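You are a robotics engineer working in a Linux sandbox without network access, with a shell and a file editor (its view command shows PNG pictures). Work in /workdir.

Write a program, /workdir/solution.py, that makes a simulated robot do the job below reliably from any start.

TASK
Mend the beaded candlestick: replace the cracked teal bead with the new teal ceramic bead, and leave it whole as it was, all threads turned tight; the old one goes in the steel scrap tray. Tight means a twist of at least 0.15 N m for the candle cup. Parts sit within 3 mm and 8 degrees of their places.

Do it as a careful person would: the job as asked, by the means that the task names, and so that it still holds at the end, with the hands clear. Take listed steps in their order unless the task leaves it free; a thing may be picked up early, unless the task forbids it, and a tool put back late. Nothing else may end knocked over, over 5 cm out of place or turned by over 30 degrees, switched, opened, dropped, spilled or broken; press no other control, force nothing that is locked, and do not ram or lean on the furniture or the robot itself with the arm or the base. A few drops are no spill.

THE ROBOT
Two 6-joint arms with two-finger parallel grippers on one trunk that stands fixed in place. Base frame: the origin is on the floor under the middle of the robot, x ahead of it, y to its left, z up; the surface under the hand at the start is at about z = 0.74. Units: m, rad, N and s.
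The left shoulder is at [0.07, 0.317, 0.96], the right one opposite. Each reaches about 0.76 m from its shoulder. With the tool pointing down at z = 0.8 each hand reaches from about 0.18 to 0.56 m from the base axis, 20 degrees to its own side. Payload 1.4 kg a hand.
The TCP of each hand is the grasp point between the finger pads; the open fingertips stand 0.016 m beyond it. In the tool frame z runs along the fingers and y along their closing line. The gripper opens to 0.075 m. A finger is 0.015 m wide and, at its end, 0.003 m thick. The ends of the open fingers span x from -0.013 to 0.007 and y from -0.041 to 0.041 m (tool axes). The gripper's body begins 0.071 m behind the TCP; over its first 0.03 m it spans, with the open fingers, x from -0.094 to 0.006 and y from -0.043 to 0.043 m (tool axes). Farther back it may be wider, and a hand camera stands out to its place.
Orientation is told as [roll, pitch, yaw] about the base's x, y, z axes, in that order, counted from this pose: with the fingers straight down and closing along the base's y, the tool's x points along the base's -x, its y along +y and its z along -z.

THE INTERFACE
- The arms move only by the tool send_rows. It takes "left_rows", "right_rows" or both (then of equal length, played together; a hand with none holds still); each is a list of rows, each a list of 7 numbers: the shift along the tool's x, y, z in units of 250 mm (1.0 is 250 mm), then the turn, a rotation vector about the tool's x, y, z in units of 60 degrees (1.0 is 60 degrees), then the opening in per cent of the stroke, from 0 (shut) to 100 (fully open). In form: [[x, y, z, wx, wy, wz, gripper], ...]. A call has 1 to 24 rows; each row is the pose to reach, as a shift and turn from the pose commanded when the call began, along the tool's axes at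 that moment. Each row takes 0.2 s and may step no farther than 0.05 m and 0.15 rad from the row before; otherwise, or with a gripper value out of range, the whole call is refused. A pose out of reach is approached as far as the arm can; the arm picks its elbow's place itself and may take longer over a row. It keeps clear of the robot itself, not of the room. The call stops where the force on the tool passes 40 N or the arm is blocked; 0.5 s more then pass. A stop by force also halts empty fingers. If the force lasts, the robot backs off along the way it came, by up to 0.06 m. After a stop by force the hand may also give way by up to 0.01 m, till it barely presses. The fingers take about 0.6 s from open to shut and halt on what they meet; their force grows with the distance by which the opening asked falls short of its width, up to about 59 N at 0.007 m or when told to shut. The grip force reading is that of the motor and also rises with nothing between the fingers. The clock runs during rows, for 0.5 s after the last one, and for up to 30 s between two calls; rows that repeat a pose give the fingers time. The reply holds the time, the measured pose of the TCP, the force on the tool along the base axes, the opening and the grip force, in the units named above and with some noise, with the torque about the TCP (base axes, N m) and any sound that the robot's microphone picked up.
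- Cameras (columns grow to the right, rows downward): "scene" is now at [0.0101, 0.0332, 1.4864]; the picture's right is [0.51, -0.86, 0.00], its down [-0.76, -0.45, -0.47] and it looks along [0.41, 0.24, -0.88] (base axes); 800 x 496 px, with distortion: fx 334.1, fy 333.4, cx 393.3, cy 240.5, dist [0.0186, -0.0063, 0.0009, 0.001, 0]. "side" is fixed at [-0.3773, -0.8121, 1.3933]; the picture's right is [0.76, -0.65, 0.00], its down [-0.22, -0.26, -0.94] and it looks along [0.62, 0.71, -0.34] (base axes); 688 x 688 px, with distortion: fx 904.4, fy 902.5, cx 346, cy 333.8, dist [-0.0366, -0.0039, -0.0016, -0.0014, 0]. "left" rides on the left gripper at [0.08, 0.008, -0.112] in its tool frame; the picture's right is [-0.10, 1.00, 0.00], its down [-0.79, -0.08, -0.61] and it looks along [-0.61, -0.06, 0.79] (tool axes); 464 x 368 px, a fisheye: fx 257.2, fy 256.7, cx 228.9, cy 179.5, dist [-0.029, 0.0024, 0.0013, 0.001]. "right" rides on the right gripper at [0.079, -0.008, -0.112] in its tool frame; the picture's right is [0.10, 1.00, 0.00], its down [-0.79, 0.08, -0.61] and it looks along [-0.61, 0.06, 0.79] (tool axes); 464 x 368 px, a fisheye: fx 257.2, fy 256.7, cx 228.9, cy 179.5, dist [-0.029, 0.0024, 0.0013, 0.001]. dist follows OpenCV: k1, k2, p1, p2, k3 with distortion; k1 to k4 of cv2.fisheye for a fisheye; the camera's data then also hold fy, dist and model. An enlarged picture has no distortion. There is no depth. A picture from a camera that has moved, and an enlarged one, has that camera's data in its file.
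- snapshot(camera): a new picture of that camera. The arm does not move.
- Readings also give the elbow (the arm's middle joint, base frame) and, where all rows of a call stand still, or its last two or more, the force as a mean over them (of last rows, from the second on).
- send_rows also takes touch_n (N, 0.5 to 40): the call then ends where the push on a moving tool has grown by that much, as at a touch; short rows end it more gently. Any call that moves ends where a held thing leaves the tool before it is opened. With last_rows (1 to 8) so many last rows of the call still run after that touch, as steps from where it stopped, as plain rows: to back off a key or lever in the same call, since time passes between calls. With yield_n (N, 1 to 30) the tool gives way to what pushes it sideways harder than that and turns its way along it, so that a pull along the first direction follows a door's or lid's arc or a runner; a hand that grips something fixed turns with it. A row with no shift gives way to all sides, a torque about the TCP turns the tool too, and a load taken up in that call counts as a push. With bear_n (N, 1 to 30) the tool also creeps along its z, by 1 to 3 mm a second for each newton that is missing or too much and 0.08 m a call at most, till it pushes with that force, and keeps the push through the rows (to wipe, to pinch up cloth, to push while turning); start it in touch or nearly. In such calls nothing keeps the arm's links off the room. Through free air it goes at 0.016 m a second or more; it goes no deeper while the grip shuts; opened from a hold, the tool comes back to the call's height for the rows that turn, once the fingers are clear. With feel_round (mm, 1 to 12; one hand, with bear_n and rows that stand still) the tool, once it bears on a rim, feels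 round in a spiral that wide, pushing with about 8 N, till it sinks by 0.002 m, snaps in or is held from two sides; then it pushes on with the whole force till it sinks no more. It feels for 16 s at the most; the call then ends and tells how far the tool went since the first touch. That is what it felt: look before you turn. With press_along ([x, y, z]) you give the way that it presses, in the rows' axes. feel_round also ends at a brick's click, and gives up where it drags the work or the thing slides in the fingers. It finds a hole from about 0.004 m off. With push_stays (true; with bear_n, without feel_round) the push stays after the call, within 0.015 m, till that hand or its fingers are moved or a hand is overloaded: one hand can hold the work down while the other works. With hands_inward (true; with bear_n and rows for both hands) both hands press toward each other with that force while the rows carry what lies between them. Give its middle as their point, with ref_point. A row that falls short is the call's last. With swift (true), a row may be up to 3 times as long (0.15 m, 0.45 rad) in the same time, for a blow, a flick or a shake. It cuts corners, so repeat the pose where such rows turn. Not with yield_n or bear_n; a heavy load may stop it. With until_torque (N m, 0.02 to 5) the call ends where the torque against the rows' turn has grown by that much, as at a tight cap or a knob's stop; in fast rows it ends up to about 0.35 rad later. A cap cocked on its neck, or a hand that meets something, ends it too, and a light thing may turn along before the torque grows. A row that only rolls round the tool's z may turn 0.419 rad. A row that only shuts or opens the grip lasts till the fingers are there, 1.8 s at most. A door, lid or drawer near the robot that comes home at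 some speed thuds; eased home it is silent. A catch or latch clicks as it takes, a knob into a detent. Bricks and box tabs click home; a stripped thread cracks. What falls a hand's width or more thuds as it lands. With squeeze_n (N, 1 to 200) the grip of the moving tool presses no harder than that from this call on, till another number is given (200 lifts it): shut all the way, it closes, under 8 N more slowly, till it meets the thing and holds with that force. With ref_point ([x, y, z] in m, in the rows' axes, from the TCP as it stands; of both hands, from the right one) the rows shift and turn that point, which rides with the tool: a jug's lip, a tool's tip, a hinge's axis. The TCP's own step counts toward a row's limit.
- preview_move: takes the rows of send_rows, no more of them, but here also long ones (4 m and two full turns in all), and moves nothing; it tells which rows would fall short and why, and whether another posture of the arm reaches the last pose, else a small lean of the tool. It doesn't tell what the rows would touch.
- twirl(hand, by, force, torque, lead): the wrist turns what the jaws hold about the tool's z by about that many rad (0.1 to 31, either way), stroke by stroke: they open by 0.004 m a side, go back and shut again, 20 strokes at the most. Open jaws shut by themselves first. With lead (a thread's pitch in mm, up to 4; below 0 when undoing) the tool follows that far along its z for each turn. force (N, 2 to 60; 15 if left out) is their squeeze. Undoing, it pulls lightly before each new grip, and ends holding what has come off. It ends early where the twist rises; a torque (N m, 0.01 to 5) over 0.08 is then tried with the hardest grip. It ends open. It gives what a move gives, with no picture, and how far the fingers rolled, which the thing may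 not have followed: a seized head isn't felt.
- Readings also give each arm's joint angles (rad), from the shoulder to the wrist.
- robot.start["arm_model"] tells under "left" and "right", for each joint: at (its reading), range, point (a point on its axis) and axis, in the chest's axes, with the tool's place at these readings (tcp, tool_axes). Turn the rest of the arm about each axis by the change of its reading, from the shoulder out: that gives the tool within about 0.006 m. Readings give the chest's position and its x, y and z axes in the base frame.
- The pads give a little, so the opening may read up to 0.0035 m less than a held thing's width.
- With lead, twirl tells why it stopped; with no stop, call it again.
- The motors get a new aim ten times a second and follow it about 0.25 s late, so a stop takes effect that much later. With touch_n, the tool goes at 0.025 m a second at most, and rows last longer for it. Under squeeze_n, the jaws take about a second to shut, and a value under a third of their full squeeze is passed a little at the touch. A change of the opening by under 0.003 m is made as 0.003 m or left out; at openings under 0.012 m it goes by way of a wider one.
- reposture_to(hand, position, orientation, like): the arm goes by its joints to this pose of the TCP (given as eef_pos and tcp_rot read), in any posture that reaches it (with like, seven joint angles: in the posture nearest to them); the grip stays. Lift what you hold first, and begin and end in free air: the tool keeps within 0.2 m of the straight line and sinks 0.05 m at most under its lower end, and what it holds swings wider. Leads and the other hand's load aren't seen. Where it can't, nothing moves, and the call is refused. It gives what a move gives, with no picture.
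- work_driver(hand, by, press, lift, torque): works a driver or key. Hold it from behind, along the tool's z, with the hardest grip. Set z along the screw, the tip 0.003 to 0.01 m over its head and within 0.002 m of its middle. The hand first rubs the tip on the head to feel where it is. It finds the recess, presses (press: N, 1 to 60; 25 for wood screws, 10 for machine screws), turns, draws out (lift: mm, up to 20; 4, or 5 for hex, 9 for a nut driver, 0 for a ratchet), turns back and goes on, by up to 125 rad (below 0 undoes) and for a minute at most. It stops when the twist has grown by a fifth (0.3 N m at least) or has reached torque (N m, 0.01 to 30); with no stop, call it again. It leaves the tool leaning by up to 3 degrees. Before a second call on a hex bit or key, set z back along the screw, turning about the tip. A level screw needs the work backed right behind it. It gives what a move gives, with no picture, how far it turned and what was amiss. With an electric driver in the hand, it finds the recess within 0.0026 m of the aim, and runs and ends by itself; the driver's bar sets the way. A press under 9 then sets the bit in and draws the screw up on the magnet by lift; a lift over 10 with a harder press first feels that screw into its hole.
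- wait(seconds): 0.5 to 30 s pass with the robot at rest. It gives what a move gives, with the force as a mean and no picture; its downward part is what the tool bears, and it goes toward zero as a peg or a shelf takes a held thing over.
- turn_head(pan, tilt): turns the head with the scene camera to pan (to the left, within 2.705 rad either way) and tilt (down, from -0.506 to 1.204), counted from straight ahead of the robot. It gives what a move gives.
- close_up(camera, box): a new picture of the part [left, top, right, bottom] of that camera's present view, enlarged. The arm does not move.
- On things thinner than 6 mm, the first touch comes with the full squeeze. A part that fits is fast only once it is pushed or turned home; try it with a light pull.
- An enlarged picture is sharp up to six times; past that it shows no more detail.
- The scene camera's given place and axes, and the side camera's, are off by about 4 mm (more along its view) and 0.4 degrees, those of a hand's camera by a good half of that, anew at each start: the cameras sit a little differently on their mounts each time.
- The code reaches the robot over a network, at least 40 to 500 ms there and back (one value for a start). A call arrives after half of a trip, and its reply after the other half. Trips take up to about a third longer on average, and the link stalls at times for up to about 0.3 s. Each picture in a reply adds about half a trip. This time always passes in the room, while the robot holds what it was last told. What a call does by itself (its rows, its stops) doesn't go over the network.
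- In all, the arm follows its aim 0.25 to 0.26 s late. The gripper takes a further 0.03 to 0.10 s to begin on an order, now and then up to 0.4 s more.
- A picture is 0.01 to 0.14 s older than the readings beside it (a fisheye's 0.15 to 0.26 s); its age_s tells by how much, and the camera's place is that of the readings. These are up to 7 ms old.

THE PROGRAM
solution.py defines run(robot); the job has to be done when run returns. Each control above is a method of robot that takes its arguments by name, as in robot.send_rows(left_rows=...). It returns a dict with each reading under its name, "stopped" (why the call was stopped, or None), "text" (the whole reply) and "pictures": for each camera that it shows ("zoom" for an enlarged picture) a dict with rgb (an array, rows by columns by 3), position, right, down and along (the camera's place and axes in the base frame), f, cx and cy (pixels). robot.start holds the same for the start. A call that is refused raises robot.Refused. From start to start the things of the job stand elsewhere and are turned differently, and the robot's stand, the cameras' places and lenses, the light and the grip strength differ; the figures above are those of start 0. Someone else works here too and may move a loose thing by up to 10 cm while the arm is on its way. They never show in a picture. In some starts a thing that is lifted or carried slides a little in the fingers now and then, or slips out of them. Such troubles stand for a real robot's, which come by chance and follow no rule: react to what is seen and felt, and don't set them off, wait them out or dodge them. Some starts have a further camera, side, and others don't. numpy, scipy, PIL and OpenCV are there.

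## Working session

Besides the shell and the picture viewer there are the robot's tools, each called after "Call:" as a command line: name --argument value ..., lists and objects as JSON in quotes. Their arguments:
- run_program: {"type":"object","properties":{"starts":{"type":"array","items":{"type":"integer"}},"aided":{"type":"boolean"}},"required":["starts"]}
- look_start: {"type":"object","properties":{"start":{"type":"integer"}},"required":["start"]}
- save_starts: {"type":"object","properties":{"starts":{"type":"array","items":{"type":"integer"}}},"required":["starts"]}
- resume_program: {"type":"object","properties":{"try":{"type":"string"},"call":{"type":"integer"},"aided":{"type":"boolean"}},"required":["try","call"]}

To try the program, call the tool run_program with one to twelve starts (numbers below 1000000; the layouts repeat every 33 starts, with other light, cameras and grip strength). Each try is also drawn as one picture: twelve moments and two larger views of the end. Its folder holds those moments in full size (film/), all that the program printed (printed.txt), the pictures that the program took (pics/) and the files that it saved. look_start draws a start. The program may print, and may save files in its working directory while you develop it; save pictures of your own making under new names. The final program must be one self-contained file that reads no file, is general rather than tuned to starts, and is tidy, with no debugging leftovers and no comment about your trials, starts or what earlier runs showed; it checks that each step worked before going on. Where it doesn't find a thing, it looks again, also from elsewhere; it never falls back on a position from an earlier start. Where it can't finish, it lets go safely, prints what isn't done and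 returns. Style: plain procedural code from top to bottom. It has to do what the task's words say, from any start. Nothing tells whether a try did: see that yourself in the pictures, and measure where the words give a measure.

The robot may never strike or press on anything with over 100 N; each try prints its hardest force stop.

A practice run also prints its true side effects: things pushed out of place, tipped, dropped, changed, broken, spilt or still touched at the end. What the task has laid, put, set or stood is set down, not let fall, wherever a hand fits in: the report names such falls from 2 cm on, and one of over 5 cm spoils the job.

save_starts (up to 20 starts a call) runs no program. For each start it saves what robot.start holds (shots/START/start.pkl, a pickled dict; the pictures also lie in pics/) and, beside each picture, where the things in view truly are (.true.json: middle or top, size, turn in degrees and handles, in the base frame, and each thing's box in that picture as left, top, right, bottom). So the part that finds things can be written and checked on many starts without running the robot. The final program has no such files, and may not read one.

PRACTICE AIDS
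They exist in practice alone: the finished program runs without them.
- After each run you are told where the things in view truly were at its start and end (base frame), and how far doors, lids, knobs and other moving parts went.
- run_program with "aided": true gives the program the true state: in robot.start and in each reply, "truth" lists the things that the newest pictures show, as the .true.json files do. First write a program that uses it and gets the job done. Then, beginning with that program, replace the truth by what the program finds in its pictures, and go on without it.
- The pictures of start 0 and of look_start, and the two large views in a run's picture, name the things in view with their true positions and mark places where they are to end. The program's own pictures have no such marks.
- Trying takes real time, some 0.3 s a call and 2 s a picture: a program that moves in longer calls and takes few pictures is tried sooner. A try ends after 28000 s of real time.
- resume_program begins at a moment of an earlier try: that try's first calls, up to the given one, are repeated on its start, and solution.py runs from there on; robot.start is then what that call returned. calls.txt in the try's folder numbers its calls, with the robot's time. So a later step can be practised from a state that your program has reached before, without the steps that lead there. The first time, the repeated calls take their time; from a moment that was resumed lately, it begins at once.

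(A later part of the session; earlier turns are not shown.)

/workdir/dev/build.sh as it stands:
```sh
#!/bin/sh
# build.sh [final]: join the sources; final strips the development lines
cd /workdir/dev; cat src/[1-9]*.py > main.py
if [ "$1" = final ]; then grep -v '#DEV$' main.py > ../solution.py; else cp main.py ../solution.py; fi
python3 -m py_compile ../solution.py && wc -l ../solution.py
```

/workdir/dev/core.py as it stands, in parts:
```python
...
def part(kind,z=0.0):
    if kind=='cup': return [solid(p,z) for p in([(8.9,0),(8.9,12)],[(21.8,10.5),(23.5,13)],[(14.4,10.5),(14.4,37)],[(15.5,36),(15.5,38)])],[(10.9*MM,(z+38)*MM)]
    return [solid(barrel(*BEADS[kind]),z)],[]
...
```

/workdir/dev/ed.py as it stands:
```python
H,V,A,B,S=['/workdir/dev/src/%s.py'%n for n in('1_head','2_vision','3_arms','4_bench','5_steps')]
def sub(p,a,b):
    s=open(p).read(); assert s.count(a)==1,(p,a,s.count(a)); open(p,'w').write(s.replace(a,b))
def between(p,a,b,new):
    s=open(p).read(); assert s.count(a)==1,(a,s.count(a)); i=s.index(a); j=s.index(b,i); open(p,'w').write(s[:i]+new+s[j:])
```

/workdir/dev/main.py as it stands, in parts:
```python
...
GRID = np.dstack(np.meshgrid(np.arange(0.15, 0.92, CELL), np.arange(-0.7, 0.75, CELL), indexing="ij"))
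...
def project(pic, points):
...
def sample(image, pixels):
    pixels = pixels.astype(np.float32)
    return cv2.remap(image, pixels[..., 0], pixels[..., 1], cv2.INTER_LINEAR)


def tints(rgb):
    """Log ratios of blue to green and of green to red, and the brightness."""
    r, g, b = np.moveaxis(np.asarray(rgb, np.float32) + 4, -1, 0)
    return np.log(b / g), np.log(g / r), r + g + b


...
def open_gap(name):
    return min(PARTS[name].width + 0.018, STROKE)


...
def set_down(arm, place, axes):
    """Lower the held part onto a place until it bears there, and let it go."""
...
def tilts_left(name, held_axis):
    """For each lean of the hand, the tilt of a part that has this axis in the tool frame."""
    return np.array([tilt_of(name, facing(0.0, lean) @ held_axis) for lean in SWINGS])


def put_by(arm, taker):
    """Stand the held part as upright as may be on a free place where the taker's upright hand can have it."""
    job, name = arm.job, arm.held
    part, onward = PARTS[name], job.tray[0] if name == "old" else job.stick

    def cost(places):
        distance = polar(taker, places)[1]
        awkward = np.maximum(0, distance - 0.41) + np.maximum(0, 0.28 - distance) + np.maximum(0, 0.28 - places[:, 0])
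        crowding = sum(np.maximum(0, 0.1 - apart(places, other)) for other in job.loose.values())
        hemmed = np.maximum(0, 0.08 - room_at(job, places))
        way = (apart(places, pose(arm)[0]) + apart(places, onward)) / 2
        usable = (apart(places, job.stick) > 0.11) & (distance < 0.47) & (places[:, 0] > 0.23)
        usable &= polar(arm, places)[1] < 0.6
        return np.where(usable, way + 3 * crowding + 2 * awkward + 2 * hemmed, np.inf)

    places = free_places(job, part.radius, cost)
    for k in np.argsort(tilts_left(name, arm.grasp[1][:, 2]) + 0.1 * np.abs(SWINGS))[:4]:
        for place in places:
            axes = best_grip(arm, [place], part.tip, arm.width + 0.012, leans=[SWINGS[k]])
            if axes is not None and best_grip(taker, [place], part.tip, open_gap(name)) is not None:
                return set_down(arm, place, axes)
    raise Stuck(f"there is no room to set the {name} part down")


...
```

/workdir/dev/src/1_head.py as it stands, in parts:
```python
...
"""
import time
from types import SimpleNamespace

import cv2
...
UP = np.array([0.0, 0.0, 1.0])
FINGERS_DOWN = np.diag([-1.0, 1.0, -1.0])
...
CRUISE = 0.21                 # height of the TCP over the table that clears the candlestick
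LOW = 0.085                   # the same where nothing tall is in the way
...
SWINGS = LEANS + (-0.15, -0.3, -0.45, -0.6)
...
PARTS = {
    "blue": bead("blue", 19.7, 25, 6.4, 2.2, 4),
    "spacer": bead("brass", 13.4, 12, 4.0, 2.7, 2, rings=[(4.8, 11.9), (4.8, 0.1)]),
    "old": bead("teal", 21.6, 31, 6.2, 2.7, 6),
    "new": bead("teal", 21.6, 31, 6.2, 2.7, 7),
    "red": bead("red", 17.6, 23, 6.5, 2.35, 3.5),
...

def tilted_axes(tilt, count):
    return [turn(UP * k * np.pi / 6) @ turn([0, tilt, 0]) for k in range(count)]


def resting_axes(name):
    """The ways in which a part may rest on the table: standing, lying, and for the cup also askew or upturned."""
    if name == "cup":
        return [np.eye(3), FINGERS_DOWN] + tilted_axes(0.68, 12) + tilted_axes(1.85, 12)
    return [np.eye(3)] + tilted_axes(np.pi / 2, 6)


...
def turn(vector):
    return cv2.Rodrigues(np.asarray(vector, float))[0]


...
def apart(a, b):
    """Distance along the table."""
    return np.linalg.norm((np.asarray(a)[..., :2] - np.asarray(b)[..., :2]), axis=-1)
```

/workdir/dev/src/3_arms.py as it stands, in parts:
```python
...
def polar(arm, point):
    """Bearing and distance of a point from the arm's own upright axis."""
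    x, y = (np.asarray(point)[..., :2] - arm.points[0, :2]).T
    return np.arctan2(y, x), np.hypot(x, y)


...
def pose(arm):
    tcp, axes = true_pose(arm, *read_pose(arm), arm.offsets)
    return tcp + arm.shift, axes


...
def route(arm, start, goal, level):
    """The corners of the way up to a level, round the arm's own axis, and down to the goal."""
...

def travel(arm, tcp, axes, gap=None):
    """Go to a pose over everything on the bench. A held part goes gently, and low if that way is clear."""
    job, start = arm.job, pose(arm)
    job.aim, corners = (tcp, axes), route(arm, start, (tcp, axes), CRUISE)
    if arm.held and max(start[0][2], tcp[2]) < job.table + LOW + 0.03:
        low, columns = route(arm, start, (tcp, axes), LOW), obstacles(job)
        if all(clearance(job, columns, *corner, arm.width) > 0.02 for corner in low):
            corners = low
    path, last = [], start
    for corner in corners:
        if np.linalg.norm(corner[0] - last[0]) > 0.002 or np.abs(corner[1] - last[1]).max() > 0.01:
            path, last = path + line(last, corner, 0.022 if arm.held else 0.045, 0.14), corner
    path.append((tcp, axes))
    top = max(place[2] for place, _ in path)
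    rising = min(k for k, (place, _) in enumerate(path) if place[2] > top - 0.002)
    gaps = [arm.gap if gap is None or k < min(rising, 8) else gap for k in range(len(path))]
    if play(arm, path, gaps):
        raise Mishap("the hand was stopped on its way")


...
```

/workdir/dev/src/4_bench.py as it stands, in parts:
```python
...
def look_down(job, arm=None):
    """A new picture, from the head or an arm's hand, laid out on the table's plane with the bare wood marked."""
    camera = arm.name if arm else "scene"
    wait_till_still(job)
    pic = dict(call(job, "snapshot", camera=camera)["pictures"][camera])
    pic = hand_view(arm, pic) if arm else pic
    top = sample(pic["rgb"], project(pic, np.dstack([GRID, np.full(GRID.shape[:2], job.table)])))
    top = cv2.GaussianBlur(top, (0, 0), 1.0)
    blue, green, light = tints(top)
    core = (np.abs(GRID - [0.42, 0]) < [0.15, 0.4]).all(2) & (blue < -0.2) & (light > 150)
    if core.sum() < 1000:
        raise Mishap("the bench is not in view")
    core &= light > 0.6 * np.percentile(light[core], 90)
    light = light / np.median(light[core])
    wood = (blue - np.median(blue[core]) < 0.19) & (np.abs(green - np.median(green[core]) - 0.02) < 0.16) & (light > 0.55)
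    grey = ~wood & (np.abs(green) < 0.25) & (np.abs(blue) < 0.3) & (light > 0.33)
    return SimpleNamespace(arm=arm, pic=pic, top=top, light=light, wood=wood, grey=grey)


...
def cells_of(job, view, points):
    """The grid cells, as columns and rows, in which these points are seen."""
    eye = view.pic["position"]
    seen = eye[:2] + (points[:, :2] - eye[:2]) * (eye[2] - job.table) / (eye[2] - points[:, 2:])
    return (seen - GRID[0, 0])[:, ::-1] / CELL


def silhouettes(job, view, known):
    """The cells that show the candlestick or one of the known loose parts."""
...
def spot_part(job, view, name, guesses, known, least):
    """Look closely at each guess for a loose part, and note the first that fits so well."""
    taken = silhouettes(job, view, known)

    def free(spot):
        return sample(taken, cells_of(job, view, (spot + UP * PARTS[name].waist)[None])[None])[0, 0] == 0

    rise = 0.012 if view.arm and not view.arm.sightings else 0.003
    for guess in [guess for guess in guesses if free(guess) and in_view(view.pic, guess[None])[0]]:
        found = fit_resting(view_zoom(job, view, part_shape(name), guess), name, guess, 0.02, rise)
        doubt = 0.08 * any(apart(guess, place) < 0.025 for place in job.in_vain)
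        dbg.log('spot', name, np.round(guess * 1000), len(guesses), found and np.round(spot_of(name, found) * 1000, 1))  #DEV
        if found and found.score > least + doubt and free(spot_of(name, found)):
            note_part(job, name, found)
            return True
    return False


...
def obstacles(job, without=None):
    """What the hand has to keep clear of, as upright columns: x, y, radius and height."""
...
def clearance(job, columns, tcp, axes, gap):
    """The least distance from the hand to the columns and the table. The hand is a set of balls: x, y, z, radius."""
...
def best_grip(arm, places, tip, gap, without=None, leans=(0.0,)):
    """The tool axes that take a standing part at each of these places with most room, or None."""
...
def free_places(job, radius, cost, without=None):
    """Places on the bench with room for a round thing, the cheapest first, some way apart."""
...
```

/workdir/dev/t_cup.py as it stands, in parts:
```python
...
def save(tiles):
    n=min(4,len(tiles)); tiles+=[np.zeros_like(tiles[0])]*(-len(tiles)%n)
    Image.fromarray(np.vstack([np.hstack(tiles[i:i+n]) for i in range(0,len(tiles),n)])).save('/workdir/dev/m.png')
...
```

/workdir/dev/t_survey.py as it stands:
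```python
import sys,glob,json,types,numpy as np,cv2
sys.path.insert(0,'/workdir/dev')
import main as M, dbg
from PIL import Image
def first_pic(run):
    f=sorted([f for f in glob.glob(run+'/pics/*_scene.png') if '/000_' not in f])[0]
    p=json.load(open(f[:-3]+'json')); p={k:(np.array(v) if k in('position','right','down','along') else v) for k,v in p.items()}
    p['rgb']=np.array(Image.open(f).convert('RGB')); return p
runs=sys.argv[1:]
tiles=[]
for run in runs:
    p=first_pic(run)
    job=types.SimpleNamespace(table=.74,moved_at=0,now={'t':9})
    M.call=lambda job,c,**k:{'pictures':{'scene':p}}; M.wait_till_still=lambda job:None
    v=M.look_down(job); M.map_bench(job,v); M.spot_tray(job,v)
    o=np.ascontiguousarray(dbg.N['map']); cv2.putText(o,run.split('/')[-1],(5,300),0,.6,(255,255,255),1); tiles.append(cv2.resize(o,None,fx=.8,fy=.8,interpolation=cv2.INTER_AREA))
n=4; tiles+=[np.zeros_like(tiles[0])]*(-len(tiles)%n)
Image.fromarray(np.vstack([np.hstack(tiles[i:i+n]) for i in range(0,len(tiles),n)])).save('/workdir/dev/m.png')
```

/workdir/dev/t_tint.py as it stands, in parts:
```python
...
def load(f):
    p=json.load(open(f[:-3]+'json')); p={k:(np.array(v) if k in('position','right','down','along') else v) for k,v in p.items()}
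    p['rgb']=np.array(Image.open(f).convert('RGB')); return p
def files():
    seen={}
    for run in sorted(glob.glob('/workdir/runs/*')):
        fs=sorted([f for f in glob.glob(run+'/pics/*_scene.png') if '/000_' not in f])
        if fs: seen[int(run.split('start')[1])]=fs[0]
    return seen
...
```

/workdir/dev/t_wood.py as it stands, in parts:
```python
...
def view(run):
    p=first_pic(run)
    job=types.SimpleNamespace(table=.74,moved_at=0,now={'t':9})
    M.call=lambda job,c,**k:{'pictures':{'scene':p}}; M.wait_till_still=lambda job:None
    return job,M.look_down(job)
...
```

```bash
cd /workdir/dev; cp -r src src_v5; cat > /tmp/e1.py <<'E'
import sys; sys.path.insert(0,'/workdir/dev')
from ed import *
sub(B,"""    wood = (blue - np.median(blue[core]) < 0.19) & (np.abs(green - np.median(green[core]) - 0.02) < 0.16) & (light > 0.55)
""","""    wood = (blue < np.median(blue[core]) + 0.19) & (light > 0.55)
    wood &= (green > np.percentile(green[core], 5) - 0.1) & (green < 0.04)   # overexposed wood turns yellow
""")
sub(B,'''    taken = silhouettes(job, view, known)

    def free(spot):
        return sample(taken, cells_of(job, view, (spot + UP * PARTS[name].waist)[None])[None])[0, 0] == 0

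    rise = 0.012 if view.arm and not view.arm.sightings else 0.003
''','''    part, taken = PARTS[name], silhouettes(job, view, known)
    twins = [job.loose[other] for other in known if PARTS[other] is not part and PARTS[other].width == part.width]
    rise, error = (0.012, 0.04) if view.arm and not view.arm.sightings else (0.003, 0.01)

    def free(spot):
        return (sample(taken, cells_of(job, view, (spot + UP * part.waist)[None])[None])[0, 0] == 0
                and all(apart(spot, twin) > part.radius + error for twin in twins))

''')
sub(B,"if PARTS[other] is not part and PARTS[other].width == part.width]","if PARTS[other].width == part.width]")
sub(S,'''    places = free_places(job, part.radius, cost)
    for k in np.argsort(tilts_left(name, arm.grasp[1][:, 2]) + 0.1 * np.abs(SWINGS))[:4]:
        for place in places:
            axes = best_grip(arm, [place], part.tip, arm.width + 0.012, leans=[SWINGS[k]])
            if axes is not None and best_grip(taker, [place], part.tip, open_gap(name)) is not None:
                return set_down(arm, place, axes)
''','''    for snug in (False, True):
        places = free_places(job, part.radius - 0.012 * snug, cost)
        for k in np.argsort(tilts_left(name, arm.grasp[1][:, 2]) + 0.1 * np.abs(SWINGS))[:4]:
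            for place in places:
                axes = best_grip(arm, [place], part.tip, arm.width + 0.012, leans=[SWINGS[k]])
                if axes is not None and (snug or best_grip(taker, [place], part.tip, open_gap(name)) is not None):
                    return set_down(arm, place, axes)
''')
sub(S,'''        usable = (apart(places, job.stick) > 0.11) & (distance < 0.47) & (places[:, 0] > 0.23)
        usable &= polar(arm, places)[1] < 0.6
        return np.where(usable, way + 3 * crowding + 2 * awkward + 2 * hemmed, np.inf)
''','''        poor = (apart(places, job.stick) < 0.11) | (distance > 0.47)
        usable = (polar(arm, places)[1] < 0.6) & (places[:, 0] > 0.23)
        return np.where(usable, way + 3 * crowding + 2 * awkward + 2 * hemmed + poor, np.inf)
''')
between(A,'def travel(arm','    path, last = [], start','''def low_route(arm, start, goal):
    """The corners of a way that stays low over the bench for as long as nothing tall is near."""
    job, corners = arm.job, [start]
    columns, ceiling = obstacles(job), job.table + LOW + 0.03
    if start[0][2] < ceiling:
        under_goal = goal if goal[0][2] < ceiling else (np.r_[goal[0][:2], job.table + LOW], goal[1])
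        corners += takewhile(lambda corner: clearance(job, columns, *corner, arm.width) > 0.02,
                             route(arm, start, under_goal, LOW))
    return corners if corners[-1] is goal else corners + route(arm, corners[-1], goal, CRUISE)


def travel(arm, tcp, axes, gap=None):
    """Go to a pose over everything on the bench. A held part goes gently and low."""
    start, arm.job.aim = pose(arm), (tcp, axes)
    corners = low_route(arm, start, (tcp, axes)) if arm.held else route(arm, start, (tcp, axes), CRUISE)
''')
sub(H,"import time\nfrom types","import time\nfrom itertools import takewhile\nfrom types")
sub(H,'''def tilted_axes(tilt, count):
    return [turn(UP * k * np.pi / 6) @ turn([0, tilt, 0]) for k in range(count)]


''','')
sub(H,'''    if name == "cup":
        return [np.eye(3), FINGERS_DOWN] + tilted_axes(0.68, 12) + tilted_axes(1.85, 12)
    return [np.eye(3)] + tilted_axes(np.pi / 2, 6)
''','''    ways = ((0, 1), (np.pi, 1), (0.68, 12), (1.85, 12)) if name == "cup" else ((0, 1), (np.pi / 2, 6))
    return [turn(UP * k * np.pi / 6) @ turn([0, tilt, 0]) for tilt, count in ways for k in range(count)]
''')
E
cat ed.py; python3 /tmp/e1.py; sed -n '/^def low_route/,/^def tuck/p' src/3_arms.py; sh build.sh; grep -n tilted_axes *.py | head
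```

```text
H,V,A,B,S=['/workdir/dev/src/%s.py'%n for n in('1_head','2_vision','3_arms','4_bench','5_steps')]
def sub(p,a,b):
    s=open(p).read(); assert s.count(a)==1,(p,a,s.count(a)); open(p,'w').write(s.replace(a,b))
def between(p,a,b,new):
    s=open(p).read(); assert s.count(a)==1,(a,s.count(a)); i=s.index(a); j=s.index(b,i); open(p,'w').write(s[:i]+new+s[j:])
def low_route(arm, start, goal):
    """The corners of a way that stays low over the bench for as long as nothing tall is near."""
    job, corners = arm.job, [start]
    columns, ceiling = obstacles(job), job.table + LOW + 0.03
    if start[0][2] < ceiling:
        under_goal = goal if goal[0][2] < ceiling else (np.r_[goal[0][:2], job.table + LOW], goal[1])
        corners += takewhile(lambda corner: clearance(job, columns, *corner, arm.width) > 0.02,
                             route(arm, start, under_goal, LOW))
    return corners if corners[-1] is goal else corners + route(arm, corners[-1], goal, CRUISE)


def travel(arm, tcp, axes, gap=None):
    """Go to a pose over everything on the bench. A held part goes gently and low."""
    start, arm.job.aim = pose(arm), (tcp, axes)
    corners = low_route(arm, start, (tcp, axes)) if arm.held else route(arm, start, (tcp, axes), CRUISE)
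    path, last = [], start
    for corner in corners:
        if np.linalg.norm(corner[0] - last[0]) > 0.002 or np.abs(corner[1] - last[1]).max() > 0.01:
            path, last = path + line(last, corner, 0.022 if arm.held else 0.045, 0.14), corner
    path.append((tcp, axes))
    top = max(place[2] for place, _ in path)
    rising = min(k for k, (place, _) in enumerate(path) if place[2] > top - 0.002)
    gaps = [arm.gap if gap is None or k < min(rising, 8) else gap for k in range(len(path))]
    if play(arm, path, gaps):
        raise Mishap("the hand was stopped on its way")


def tuck(arm):
1628 ../solution.py
```

```bash
cd /workdir; python3 dev/t_survey.py $(python3 - <<'E'
import sys; sys.path.insert(0,'/workdir/dev')
from t_tint import files
print(' '.join(f.split('/pics')[0] for s,f in sorted(files().items())))
E
) | awk '{print $NF}' | tr '\n' ' '; python3 -c "
from PIL import Image; i=Image.open('/workdir/dev/m.png'); print(i.size); i.resize((i.width*3//4,i.height*3//4)).save('/workdir/dev/m.png')"
```

```text
1.00 0.99 1.00 1.00 1.00 0.97 1.00 0.97 0.99 1.00 1.00 0.98 0.99 0.98 0.99 0.98 0.93 0.97 1.00 0.94 0.97 0.98 0.98 0.97 0.96 0.99 1.00 1.00 0.97 0.98 1.00 0.98 0.98 0.98 1.00 1.00 (1856, 2214)
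```

View /workdir/dev/m.png

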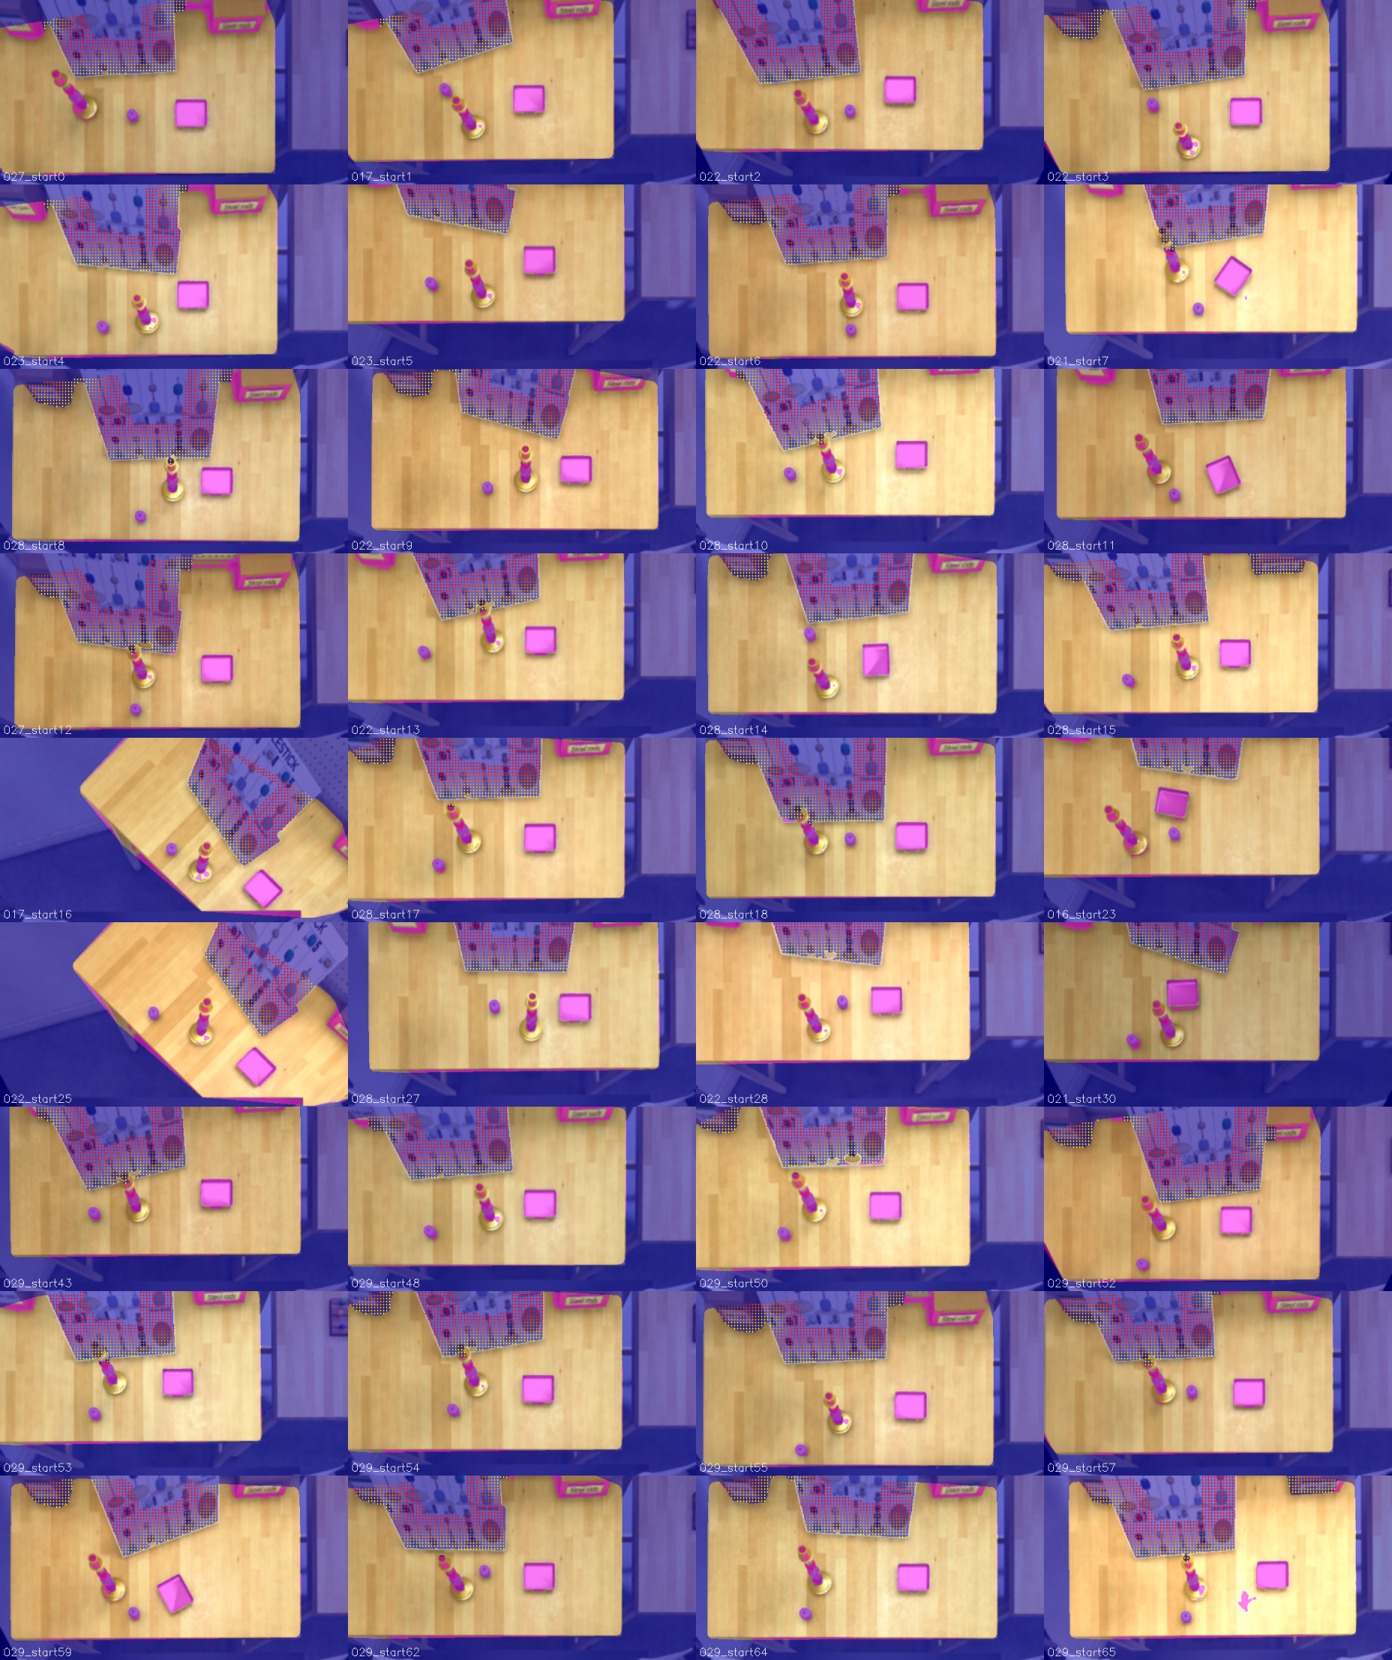

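```bash
cd /workdir; python3 - <<'E'
import sys,glob,json,numpy as np,cv2
sys.path.insert(0,'/workdir/dev')
import main as M
from t_tint import load
t=json.load(open('shots/900/pics/000_scene.true.json')); t=t if isinstance(t,list) else t.get('things',t)
print([ (x['name'],x.get('box')) for x in t])
rows=[]
for d in sorted(glob.glob('shots/*')):
    f=d+'/pics/000_scene.png'; p=load(f); t=json.load(open(f[:-3]+'true.json')); t=t if isinstance(t,list) else t.get('things',t)
    top=cv2.GaussianBlur(M.sample(p['rgb'],M.project(p,np.dstack([M.GRID,np.full(M.GRID.shape[:2],.74)]))),(0,0),1.0)
    b,g,l=M.tints(top); core=(np.abs(M.GRID-[.42,0])<[.15,.4]).all(2)&(b<-.2)&(l>150); core&=l>.6*np.percentile(l[core],90)
    L=[x for x in t if 'leaflet' in x['name'] or 'sheet' in x['name'] or 'instr' in x['name']]
    if not L: continue
    x0,y0,x1,y1=map(int,L[0]['box']); w,h=x1-x0,y1-y0
    c=cv2.GaussianBlur(p['rgb'],(0,0),.7)[max(0,y0+h//3):y1-h//4,max(0,x0+w//4):x1-w//4].reshape(-1,3)
    if len(c)<100: continue
    bb,gg,ll=M.tints(c); m=ll>np.percentile(ll,60)
    rows.append((np.median(bb[m])-np.median(b[core]),d,np.median(bb[m]),np.median(b[core]),np.percentile(b[core],95),np.median(ll[m])/np.median(l[core])))
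rows.sort()
print(len(rows))
for r in rows[:10]+rows[-3:]: print('%.2f %s paper %.2f wood %.2f/%.2f light %.2f'%r)
E
```

```text
[('candlestick foot', [392, 237, 431, 272]), ('blue ceramic bead', [404, 244, 419, 255]), ('brass spacer', None), ('teal ceramic bead', [339, 249, 357, 268]), ('brass spacer', None), ('red melon bead', [406, 225, 421, 237]), ('white ceramic bead', [407, 226, 419, 231]), ('candle cup', [403, 206, 425, 228]), ('cracked teal bead', [403, 232, 422, 249]), ('w scrap tray', None), ('steel scrap tray', [467, 223, 522, 266])]
47
0.23 shots/957 paper -0.14 wood -0.37/-0.30 light 1.06
0.23 shots/961 paper -0.08 wood -0.31/-0.24 light 1.09
0.23 shots/923 paper -0.12 wood -0.35/-0.27 light 1.05
0.23 shots/906 paper -0.11 wood -0.34/-0.27 light 1.04
0.23 shots/29 paper -0.13 wood -0.37/-0.31 light 1.03
0.23 shots/976 paper -0.10 wood -0.34/-0.27 light 1.04
0.23 shots/903 paper -0.13 wood -0.37/-0.28 light 1.05
0.24 shots/10 paper -0.09 wood -0.33/-0.24 light 1.06
0.24 shots/4 paper -0.08 wood -0.31/-0.25 light 1.12
0.24 shots/930 paper -0.11 wood -0.34/-0.26 light 1.06
0.28 shots/16 paper -0.12 wood -0.39/-0.28 light 1.15
0.28 shots/25 paper -0.15 wood -0.42/-0.31 light 1.11
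0.28 shots/973 paper -0.06 wood -0.34/-0.26 light 1.13
```

```bash
cd /workdir/dev; sed -i 's/np.median(blue\[core\]) + 0.19/np.median(blue[core]) + 0.18/' src/4_bench.py; sh build.sh
```

```text
1628 ../solution.py
```

Call:
run_program --starts '[52,65,957,958,934,978,942,41,44,45,47,49]' --aided true

```text
start 52: the program ran to its end; ended at 605 s after 336 calls; force stops 0; side effects: none; picture: runs/034_start52/film.png
truly, at the start (base frame, m): candlestick foot middle [0.411, 0.251, 0.817], turned -39.0 degrees; blue ceramic bead middle [0.411, 0.251, 0.774], turned -39.0 degrees; brass spacer middle [0.411, 0.251, 0.793], turned -39.0 degrees; teal ceramic bead middle [0.257, 0.333, 0.755], turned 47.0 degrees; brass spacer middle [0.411, 0.251, 0.836], turned -39.0 degrees; red melon bead middle [0.411, 0.251, 0.853], turned -39.0 degrees; white ceramic bead middle [0.411, 0.251, 0.874], turned -39.0 degrees; candle cup middle [0.411, 0.251, 0.902], turned -39.0 degrees; cracked teal bead middle [0.411, 0.251, 0.814], turned -39.0 degrees; w scrap tray top [0.44, -0.05, 0.744], turned -90.0 degrees; steel scrap tray middle [0.44, -0.05, 0.75], turned -90.0 degrees; leaflet middle [0.639, 0.072, 0.873], turned -82.0 degrees; pack of steel rods middle [0.825, -0.23, 0.77], turned -87.0 degrees
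truly, at the end (base frame, m): candlestick foot middle [0.411, 0.25, 0.817], turned -38.0 degrees; blue ceramic bead middle [0.411, 0.25, 0.774], turned -39.0 degrees; brass spacer middle [0.411, 0.25, 0.793], turned -39.0 degrees; teal ceramic bead middle [0.411, 0.251, 0.814], turned -46.0 degrees; brass spacer middle [0.412, 0.25, 0.836], turned -38.0 degrees; red melon bead middle [0.411, 0.25, 0.853], turned -39.0 degrees; white ceramic bead middle [0.412, 0.25, 0.874], turned -40.0 degrees; candle cup middle [0.411, 0.25, 0.902], turned -20.0 degrees; cracked teal bead middle [0.452, -0.052, 0.759], turned -46.0 degrees; w scrap tray top [0.44, -0.05, 0.744], turned -90.0 degrees
Done: the new bead is on, the cup is tight and the cracked bead is in the tray.

start 65: the program ran to its end; ended at 831 s after 399 calls; force stops 0; side effects: none; picture: runs/034_start65/film.png
truly, at the start (base frame, m): candlestick foot middle [0.442, 0.117, 0.817], turned -64.0 degrees; blue ceramic bead middle [0.442, 0.117, 0.774], turned -64.0 degrees; brass spacer middle [0.442, 0.117, 0.793], turned -64.0 degrees; teal ceramic bead middle [0.32, 0.155, 0.755], turned -135.0 degrees; brass spacer middle [0.442, 0.117, 0.836], turned -64.0 degrees; red melon bead middle [0.442, 0.117, 0.853], turned -64.0 degrees; white ceramic bead middle [0.442, 0.117, 0.874], turned -64.0 degrees; candle cup middle [0.442, 0.117, 0.902], turned -64.0 degrees; cracked teal bead middle [0.442, 0.117, 0.814], turned -64.0 degrees; w scrap tray top [0.49, -0.2, 0.744], turned -90.0 degrees; steel scrap tray middle [0.49, -0.2, 0.75], turned -90.0 degrees; leaflet middle [0.683, 0.167, 0.873], turned -86.0 degrees
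truly, at the end (base frame, m): candlestick foot middle [0.444, 0.121, 0.817], turned -140.0 degrees; blue ceramic bead middle [0.444, 0.121, 0.774], turned -140.0 degrees; brass spacer middle [0.444, 0.121, 0.793], turned -140.0 degrees; teal ceramic bead middle [0.445, 0.121, 0.814], turned -115.0 degrees; brass spacer middle [0.444, 0.121, 0.836], turned -142.0 degrees; red melon bead middle [0.444, 0.121, 0.853], turned -141.0 degrees; white ceramic bead middle [0.444, 0.121, 0.874], turned -141.0 degrees; candle cup middle [0.444, 0.121, 0.902], turned -133.0 degrees; cracked teal bead middle [0.484, -0.201, 0.759], turned 117.0 degrees; w scrap tray top [0.49, -0.2, 0.744], turned -90.0 degrees
Looking again, because the hand fell short of its aim.
Looking again, because the hand fell short of its aim.
Done: the new bead is on, the cup is tight and the cracked bead is in the tray.

start 957: the program ran to its end; ended at 695 s after 403 calls; force stops 0; side effects: none; picture: runs/034_start957/film.png
truly, at the start (base frame, m): candlestick foot middle [0.467, 0.384, 0.817], turned -48.0 degrees; blue ceramic bead middle [0.467, 0.384, 0.774], turned -48.0 degrees; brass spacer middle [0.467, 0.384, 0.793], turned -48.0 degrees; teal ceramic bead middle [0.429, 0.186, 0.755], turned 38.0 degrees; brass spacer middle [0.467, 0.384, 0.836], turned -48.0 degrees; red melon bead middle [0.467, 0.384, 0.853], turned -48.0 degrees; white ceramic bead middle [0.467, 0.384, 0.874], turned -48.0 degrees; candle cup middle [0.467, 0.384, 0.902], turned -48.0 degrees; cracked teal bead middle [0.467, 0.384, 0.814], turned -48.0 degrees; w scrap tray top [0.44, -0.05, 0.744], turned -90.0 degrees; steel scrap tray middle [0.44, -0.05, 0.75], turned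 -90.0 degrees; leaflet middle [0.7, 0.226, 0.873], turned -87.0 degrees; pack of steel rods middle [0.825, -0.23, 0.77], turned -87.0 degrees
truly, at the end (base frame, m): candlestick foot middle [0.467, 0.386, 0.817], turned -49.0 degrees; blue ceramic bead middle [0.467, 0.386, 0.774], turned -49.0 degrees; brass spacer middle [0.467, 0.386, 0.793], turned -50.0 degrees; teal ceramic bead middle [0.466, 0.386, 0.814], turned 62.0 degrees; brass spacer middle [0.467, 0.386, 0.836], turned -74.0 degrees; red melon bead middle [0.466, 0.386, 0.853], turned -50.0 degrees; white ceramic bead middle [0.466, 0.386, 0.874], turned -50.0 degrees; candle cup middle [0.467, 0.386, 0.902], turned -28.0 degrees; cracked teal bead middle [0.445, -0.051, 0.759], turned -77.0 degrees; w scrap tray top [0.44, -0.05, 0.744], turned -90.0 degrees
Looking again, because the spacer part is not where it was.
Looking again, because the spacer part is not where it was.
Done: the new bead is on, the cup is tight and the cracked bead is in the tray.

start 958: the program ran to its end; ended at 595 s after 329 calls; force stops 0; side effects: none; picture: runs/034_start958/film.png
truly, at the start (base frame, m): candlestick foot middle [0.382, 0.231, 0.817], turned -13.0 degrees; blue ceramic bead middle [0.382, 0.231, 0.774], turned -13.0 degrees; brass spacer middle [0.382, 0.231, 0.793], turned -13.0 degrees; teal ceramic bead middle [0.53, 0.34, 0.755], turned -110.0 degrees; brass spacer middle [0.382, 0.231, 0.836], turned -13.0 degrees; red melon bead middle [0.382, 0.231, 0.853], turned -13.0 degrees; white ceramic bead middle [0.382, 0.231, 0.874], turned -13.0 degrees; candle cup middle [0.382, 0.231, 0.902], turned -13.0 degrees; cracked teal bead middle [0.382, 0.231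, 0.814], turned -13.0 degrees; w scrap tray top [0.49, 0.0, 0.744], turned -90.0 degrees; steel scrap tray middle [0.49, 0.0, 0.75], turned -90.0 degrees
truly, at the end (base frame, m): candlestick foot middle [0.381, 0.23, 0.817], turned -12.0 degrees; blue ceramic bead middle [0.381, 0.23, 0.774], turned -12.0 degrees; brass spacer middle [0.381, 0.23, 0.793], turned -12.0 degrees; teal ceramic bead middle [0.381, 0.23, 0.814], turned -128.0 degrees; brass spacer middle [0.382, 0.231, 0.836], turned -12.0 degrees; red melon bead middle [0.381, 0.23, 0.853], turned -13.0 degrees; white ceramic bead middle [0.381, 0.23, 0.874], turned -13.0 degrees; candle cup middle [0.381, 0.23, 0.902], turned 13.0 degrees; cracked teal bead middle [0.496, -0.003, 0.759], turned -34.0 degrees; w scrap tray top [0.49, 0.0, 0.744], turned -90.0 degrees
Done: the new bead is on, the cup is tight and the cracked bead is in the tray.

start 934: the program ran to its end; ended at 787 s after 450 calls; force stops 0; side effects: none; picture: runs/034_start934/film.png
truly, at the start (base frame, m): candlestick foot middle [0.479, 0.173, 0.817], turned -85.0 degrees; blue ceramic bead middle [0.479, 0.173, 0.774], turned -85.0 degrees; brass spacer middle [0.479, 0.173, 0.793], turned -85.0 degrees; teal ceramic bead middle [0.459, 0.346, 0.755], turned 85.0 degrees; brass spacer middle [0.479, 0.173, 0.836], turned -85.0 degrees; red melon bead middle [0.479, 0.173, 0.853], turned -85.0 degrees; white ceramic bead middle [0.479, 0.173, 0.874], turned -85.0 degrees; candle cup middle [0.479, 0.173, 0.902], turned -85.0 degrees; cracked teal bead middle [0.479, 0.173, 0.814], turned -85.0 degrees; w scrap tray top [0.54, -0.15, 0.744], turned -90.0 degrees; steel scrap tray middle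 [0.54, -0.15, 0.75], turned -90.0 degrees; leaflet middle [0.703, 0.198, 0.873], turned -76.0 degrees
truly, at the end (base frame, m): candlestick foot middle [0.479, 0.176, 0.817], turned -86.0 degrees; blue ceramic bead middle [0.479, 0.176, 0.774], turned -86.0 degrees; brass spacer middle [0.479, 0.176, 0.793], turned -86.0 degrees; teal ceramic bead middle [0.479, 0.176, 0.814], turned 65.0 degrees; brass spacer middle [0.479, 0.176, 0.836], turned -90.0 degrees; red melon bead middle [0.478, 0.176, 0.853], turned -66.0 degrees; white ceramic bead middle [0.479, 0.176, 0.874], turned -90.0 degrees; candle cup middle [0.479, 0.176, 0.902], turned 15.0 degrees; cracked teal bead middle [0.541, -0.143, 0.759], turned -155.0 degrees; w scrap tray top [0.54, -0.15, 0.744], turned -90.0 degrees
Looking again, because the old part slipped out of the fingers.
Looking again, because the cup part slipped out of the fingers.
Done: the new bead is on, the cup is tight and the cracked bead is in the tray.

start 978: the program ran to its end; ended at 650 s after 391 calls; force stops 0; side effects: none; picture: runs/034_start978/film.png
truly, at the start (base frame, m): candlestick foot middle [0.513, 0.203, 0.817], turned -70.0 degrees; blue ceramic bead middle [0.513, 0.203, 0.774], turned -70.0 degrees; brass spacer middle [0.513, 0.203, 0.793], turned -70.0 degrees; teal ceramic bead middle [0.402, 0.293, 0.755], turned 91.0 degrees; brass spacer middle [0.513, 0.203, 0.836], turned -70.0 degrees; red melon bead middle [0.513, 0.203, 0.853], turned -70.0 degrees; white ceramic bead middle [0.513, 0.203, 0.874], turned -70.0 degrees; candle cup middle [0.513, 0.203, 0.902], turned -70.0 degrees; cracked teal bead middle [0.513, 0.203, 0.814], turned -70.0 degrees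; w scrap tray top [0.49, -0.05, 0.744], turned -90.0 degrees; steel scrap tray middle [0.49, -0.05, 0.75], turned -90.0 degrees
truly, at the end (base frame, m): candlestick foot middle [0.509, 0.202, 0.817], turned -69.0 degrees; blue ceramic bead middle [0.509, 0.202, 0.774], turned -69.0 degrees; brass spacer middle [0.509, 0.202, 0.793], turned -69.0 degrees; teal ceramic bead middle [0.509, 0.202, 0.814], turned 59.0 degrees; brass spacer middle [0.509, 0.202, 0.836], turned -69.0 degrees; red melon bead middle [0.509, 0.201, 0.853], turned -69.0 degrees; white ceramic bead middle [0.509, 0.202, 0.874], turned -69.0 degrees; candle cup middle [0.509, 0.202, 0.902], turned -51.0 degrees; cracked teal bead middle [0.489, -0.053, 0.759], turned -65.0 degrees; w scrap tray top [0.49, -0.05, 0.744], turned -90.0 degrees
Looking again, because the new part is not where it was.
Done: the new bead is on, the cup is tight and the cracked bead is in the tray.

start 942: the program ran to its end; ended at 706 s after 375 calls; force stops 0; side effects: none; picture: runs/034_start942/film.png
truly, at the start (base frame, m): candlestick foot middle [0.47, 0.242, 0.817], turned -100.0 degrees; blue ceramic bead middle [0.47, 0.242, 0.774], turned -100.0 degrees; brass spacer middle [0.47, 0.242, 0.793], turned -100.0 degrees; teal ceramic bead middle [0.477, 0.099, 0.755], turned -128.0 degrees; brass spacer middle [0.47, 0.242, 0.836], turned -100.0 degrees; red melon bead middle [0.47, 0.242, 0.853], turned -100.0 degrees; white ceramic bead middle [0.47, 0.242, 0.874], turned -100.0 degrees; candle cup middle [0.47, 0.242, 0.902], turned -100.0 degrees; cracked teal bead middle [0.47, 0.242, 0.814], turned -100.0 degrees; w scrap tray top [0.49, -0.15, 0.744],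 turned -90.0 degrees; steel scrap tray middle [0.49, -0.15, 0.75], turned -90.0 degrees; leaflet middle [0.653, 0.172, 0.873], turned -89.0 degrees
truly, at the end (base frame, m): candlestick foot middle [0.471, 0.242, 0.817], turned -98.0 degrees; blue ceramic bead middle [0.471, 0.242, 0.774], turned -98.0 degrees; brass spacer middle [0.471, 0.242, 0.793], turned -99.0 degrees; teal ceramic bead middle [0.472, 0.241, 0.814], turned -41.0 degrees; brass spacer middle [0.471, 0.241, 0.836], turned -113.0 degrees; red melon bead middle [0.471, 0.242, 0.853], turned -100.0 degrees; white ceramic bead middle [0.472, 0.241, 0.874], turned -100.0 degrees; candle cup middle [0.471, 0.242, 0.902], turned -84.0 degrees; cracked teal bead middle [0.477, -0.138, 0.759], turned -137.0 degrees; w scrap tray top [0.49, -0.15, 0.744], turned -90.0 degrees
Looking again, because the spacer part is not where it was.
Done: the new bead is on, the cup is tight and the cracked bead is in the tray.

start 41: the program ran to its end; ended at 664 s after 361 calls; force stops 0; side effects: none; picture: runs/034_start41/film.png
truly, at the start (base frame, m): candlestick foot middle [0.407, 0.029, 0.817], turned -52.0 degrees; blue ceramic bead middle [0.407, 0.029, 0.774], turned -52.0 degrees; brass spacer middle [0.407, 0.029, 0.793], turned -52.0 degrees; teal ceramic bead middle [0.291, 0.16, 0.755], turned -132.0 degrees; brass spacer middle [0.407, 0.029, 0.836], turned -52.0 degrees; red melon bead middle [0.407, 0.029, 0.853], turned -52.0 degrees; white ceramic bead middle [0.407, 0.029, 0.874], turned -52.0 degrees; candle cup middle [0.407, 0.029, 0.902], turned -52.0 degrees; cracked teal bead middle [0.407, 0.029, 0.814], turned -52.0 degrees; w scrap tray top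 [0.44, -0.15, 0.744], turned -90.0 degrees; steel scrap tray middle [0.44, -0.15, 0.75], turned -90.0 degrees; leaflet middle [0.631, 0.089, 0.873], turned -88.0 degrees
truly, at the end (base frame, m): candlestick foot middle [0.408, 0.031, 0.817], turned -51.0 degrees; blue ceramic bead middle [0.408, 0.031, 0.774], turned -51.0 degrees; brass spacer middle [0.408, 0.031, 0.793], turned -51.0 degrees; teal ceramic bead middle [0.408, 0.031, 0.814], turned 128.0 degrees; brass spacer middle [0.408, 0.031, 0.836], turned 151.0 degrees; red melon bead middle [0.408, 0.031, 0.853], turned -53.0 degrees; white ceramic bead middle [0.408, 0.031, 0.874], turned -50.0 degrees; candle cup middle [0.408, 0.031, 0.902], turned -40.0 degrees; cracked teal bead middle [0.448, -0.156, 0.759], turned -63.0 degrees; w scrap tray top [0.44, -0.15, 0.744], turned -90.0 degrees
Done: the new bead is on, the cup is tight and the cracked bead is in the tray.

start 44: the program ran to its end; ended at 673 s after 375 calls; force stops 0; side effects: none; picture: runs/034_start44/film.png
truly, at the start (base frame, m): candlestick foot middle [0.483, 0.271, 0.817], turned -2.0 degrees; blue ceramic bead middle [0.483, 0.271, 0.774], turned -2.0 degrees; brass spacer middle [0.483, 0.271, 0.793], turned -2.0 degrees; teal ceramic bead middle [0.385, 0.203, 0.755], turned 93.0 degrees; brass spacer middle [0.483, 0.271, 0.836], turned -2.0 degrees; red melon bead middle [0.483, 0.271, 0.853], turned -2.0 degrees; white ceramic bead middle [0.483, 0.271, 0.874], turned -2.0 degrees; candle cup middle [0.483, 0.271, 0.902], turned -2.0 degrees; cracked teal bead middle [0.483, 0.271, 0.814], turned -2.0 degrees; w scrap tray top [0.466, 0.007, 0.744], turned -157.0 degrees; steel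 scrap tray middle [0.466, 0.007, 0.75], turned -157.0 degrees
truly, at the end (base frame, m): candlestick foot middle [0.484, 0.273, 0.817], turned -1.0 degrees; blue ceramic bead middle [0.484, 0.273, 0.774], turned -1.0 degrees; brass spacer middle [0.484, 0.273, 0.793], turned -1.0 degrees; teal ceramic bead middle [0.483, 0.272, 0.814], turned 111.0 degrees; brass spacer middle [0.484, 0.273, 0.836], turned -1.0 degrees; red melon bead middle [0.484, 0.273, 0.853], turned -2.0 degrees; white ceramic bead middle [0.484, 0.273, 0.874], turned -1.0 degrees; candle cup middle [0.484, 0.273, 0.902], turned 17.0 degrees; cracked teal bead middle [0.464, 0.01, 0.759], turned -82.0 degrees; w scrap tray top [0.466, 0.007, 0.744], turned -157.0 degrees
Done: the new bead is on, the cup is tight and the cracked bead is in the tray.

start 45: the program ran to its end; ended at 626 s after 356 calls; force stops 0; side effects: none; picture: runs/034_start45/film.png
truly, at the start (base frame, m): candlestick foot middle [0.411, 0.155, 0.817], turned -125.0 degrees; blue ceramic bead middle [0.411, 0.155, 0.774], turned -125.0 degrees; brass spacer middle [0.411, 0.155, 0.793], turned -125.0 degrees; teal ceramic bead middle [0.271, 0.185, 0.755], turned 33.0 degrees; brass spacer middle [0.411, 0.155, 0.836], turned -125.0 degrees; red melon bead middle [0.411, 0.155, 0.853], turned -125.0 degrees; white ceramic bead middle [0.411, 0.155, 0.874], turned -125.0 degrees; candle cup middle [0.411, 0.155, 0.902], turned -125.0 degrees; cracked teal bead middle [0.411, 0.155, 0.814], turned -125.0 degrees; w scrap tray top [0.44, -0.15, 0.744], turned -90.0 degrees; steel scrap tray middle [0.44, -0.15, 0.75], turned -90.0 degrees; leaflet middle [0.625, 0.213, 0.873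], turned -98.0 degrees
truly, at the end (base frame, m): candlestick foot middle [0.41, 0.155, 0.817], turned -124.0 degrees; blue ceramic bead middle [0.41, 0.155, 0.774], turned -124.0 degrees; brass spacer middle [0.41, 0.155, 0.793], turned -124.0 degrees; teal ceramic bead middle [0.41, 0.156, 0.814], turned 83.0 degrees; brass spacer middle [0.41, 0.155, 0.836], turned 32.0 degrees; red melon bead middle [0.41, 0.156, 0.853], turned -127.0 degrees; white ceramic bead middle [0.41, 0.156, 0.874], turned -127.0 degrees; candle cup middle [0.41, 0.155, 0.902], turned 89.0 degrees; cracked teal bead middle [0.434, -0.142, 0.759], turned -154.0 degrees; w scrap tray top [0.44, -0.15, 0.744], turned -90.0 degrees
Done: the new bead is on, the cup is tight and the cracked bead is in the tray.

start 47: the program ran to its end; ended at 650 s after 342 calls; force stops 0; side effects: none; picture: runs/034_start47/film.png
truly, at the start (base frame, m): candlestick foot middle [0.355, 0.206, 0.817], turned -133.0 degrees; blue ceramic bead middle [0.355, 0.206, 0.774], turned -133.0 degrees; brass spacer middle [0.355, 0.206, 0.793], turned -133.0 degrees; teal ceramic bead middle [0.563, 0.272, 0.755], turned -18.0 degrees; brass spacer middle [0.355, 0.206, 0.836], turned -133.0 degrees; red melon bead middle [0.355, 0.206, 0.853], turned -133.0 degrees; white ceramic bead middle [0.355, 0.206, 0.874], turned -133.0 degrees; candle cup middle [0.355, 0.206, 0.902], turned -133.0 degrees; cracked teal bead middle [0.355, 0.206, 0.814], turned -133.0 degrees; w scrap tray top [0.46, 0.003, 0.744], turned -178.0 degrees; steel scrap tray middle [0.46, 0.003, 0.75], turned -178.0 degrees
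truly, at the end (base frame, m): candlestick foot middle [0.354, 0.206, 0.817], turned -133.0 degrees; blue ceramic bead middle [0.354, 0.206, 0.774], turned -133.0 degrees; brass spacer middle [0.354, 0.206, 0.793], turned -133.0 degrees; teal ceramic bead middle [0.354, 0.206, 0.814], turned 56.0 degrees; brass spacer middle [0.354, 0.206, 0.836], turned -133.0 degrees; red melon bead middle [0.354, 0.206, 0.853], turned -134.0 degrees; white ceramic bead middle [0.353, 0.206, 0.874], turned -135.0 degrees; candle cup middle [0.354, 0.206, 0.902], turned -112.0 degrees; cracked teal bead middle [0.457, 0.004, 0.759], turned 141.0 degrees; w scrap tray top [0.46, 0.003, 0.744], turned -178.0 degrees
Done: the new bead is on, the cup is tight and the cracked bead is in the tray.

start 49: the program ran to its end; ended at 709 s after 328 calls; force stops 0; side effects: none; picture: runs/034_start49/film.png
truly, at the start (base frame, m): candlestick foot middle [0.357, -0.089, 0.817], turned -119.0 degrees; blue ceramic bead middle [0.357, -0.089, 0.774], turned -119.0 degrees; brass spacer middle [0.357, -0.089, 0.793], turned -119.0 degrees; teal ceramic bead middle [0.441, 0.03, 0.755], turned 21.0 degrees; brass spacer middle [0.357, -0.089, 0.836], turned -119.0 degrees; red melon bead middle [0.357, -0.089, 0.853], turned -119.0 degrees; white ceramic bead middle [0.357, -0.089, 0.874], turned -119.0 degrees; candle cup middle [0.357, -0.089, 0.902], turned -119.0 degrees; cracked teal bead middle [0.357, -0.089, 0.814], turned -119.0 degrees; w scrap tray top [0.276, -0.346, 0.744], turned -135.0 degrees; steel scrap tray middle [0.276, -0.346, 0.75], turned -135.0 degrees; leaflet middle [0.601, -0.23, 0.873], turned -146.0 degrees
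truly, at the end (base frame, m): candlestick foot middle [0.356, -0.09, 0.817], turned -119.0 degrees; blue ceramic bead middle [0.356, -0.09, 0.774], turned -119.0 degrees; brass spacer middle [0.356, -0.09, 0.793], turned -119.0 degrees; teal ceramic bead middle [0.356, -0.09, 0.814], turned 103.0 degrees; brass spacer middle [0.357, -0.09, 0.836], turned -120.0 degrees; red melon bead middle [0.356, -0.09, 0.853], turned -120.0 degrees; white ceramic bead middle [0.356, -0.09, 0.874], turned -143.0 degrees; candle cup middle [0.356, -0.09, 0.902], turned -101.0 degrees; cracked teal bead middle [0.275, -0.348, 0.759], turned 147.0 degrees; w scrap tray top [0.276, -0.346, 0.744], turned -135.0 degrees; steel scrap tray middle [0.276, -0.346, 0.75], turned -135.0 degrees; pack of steel rods middle [0.421, -0.746, 0.77], turned -132.0 degrees
Done: the new bead is on, the cup is tight and the cracked bead is in the tray.
```

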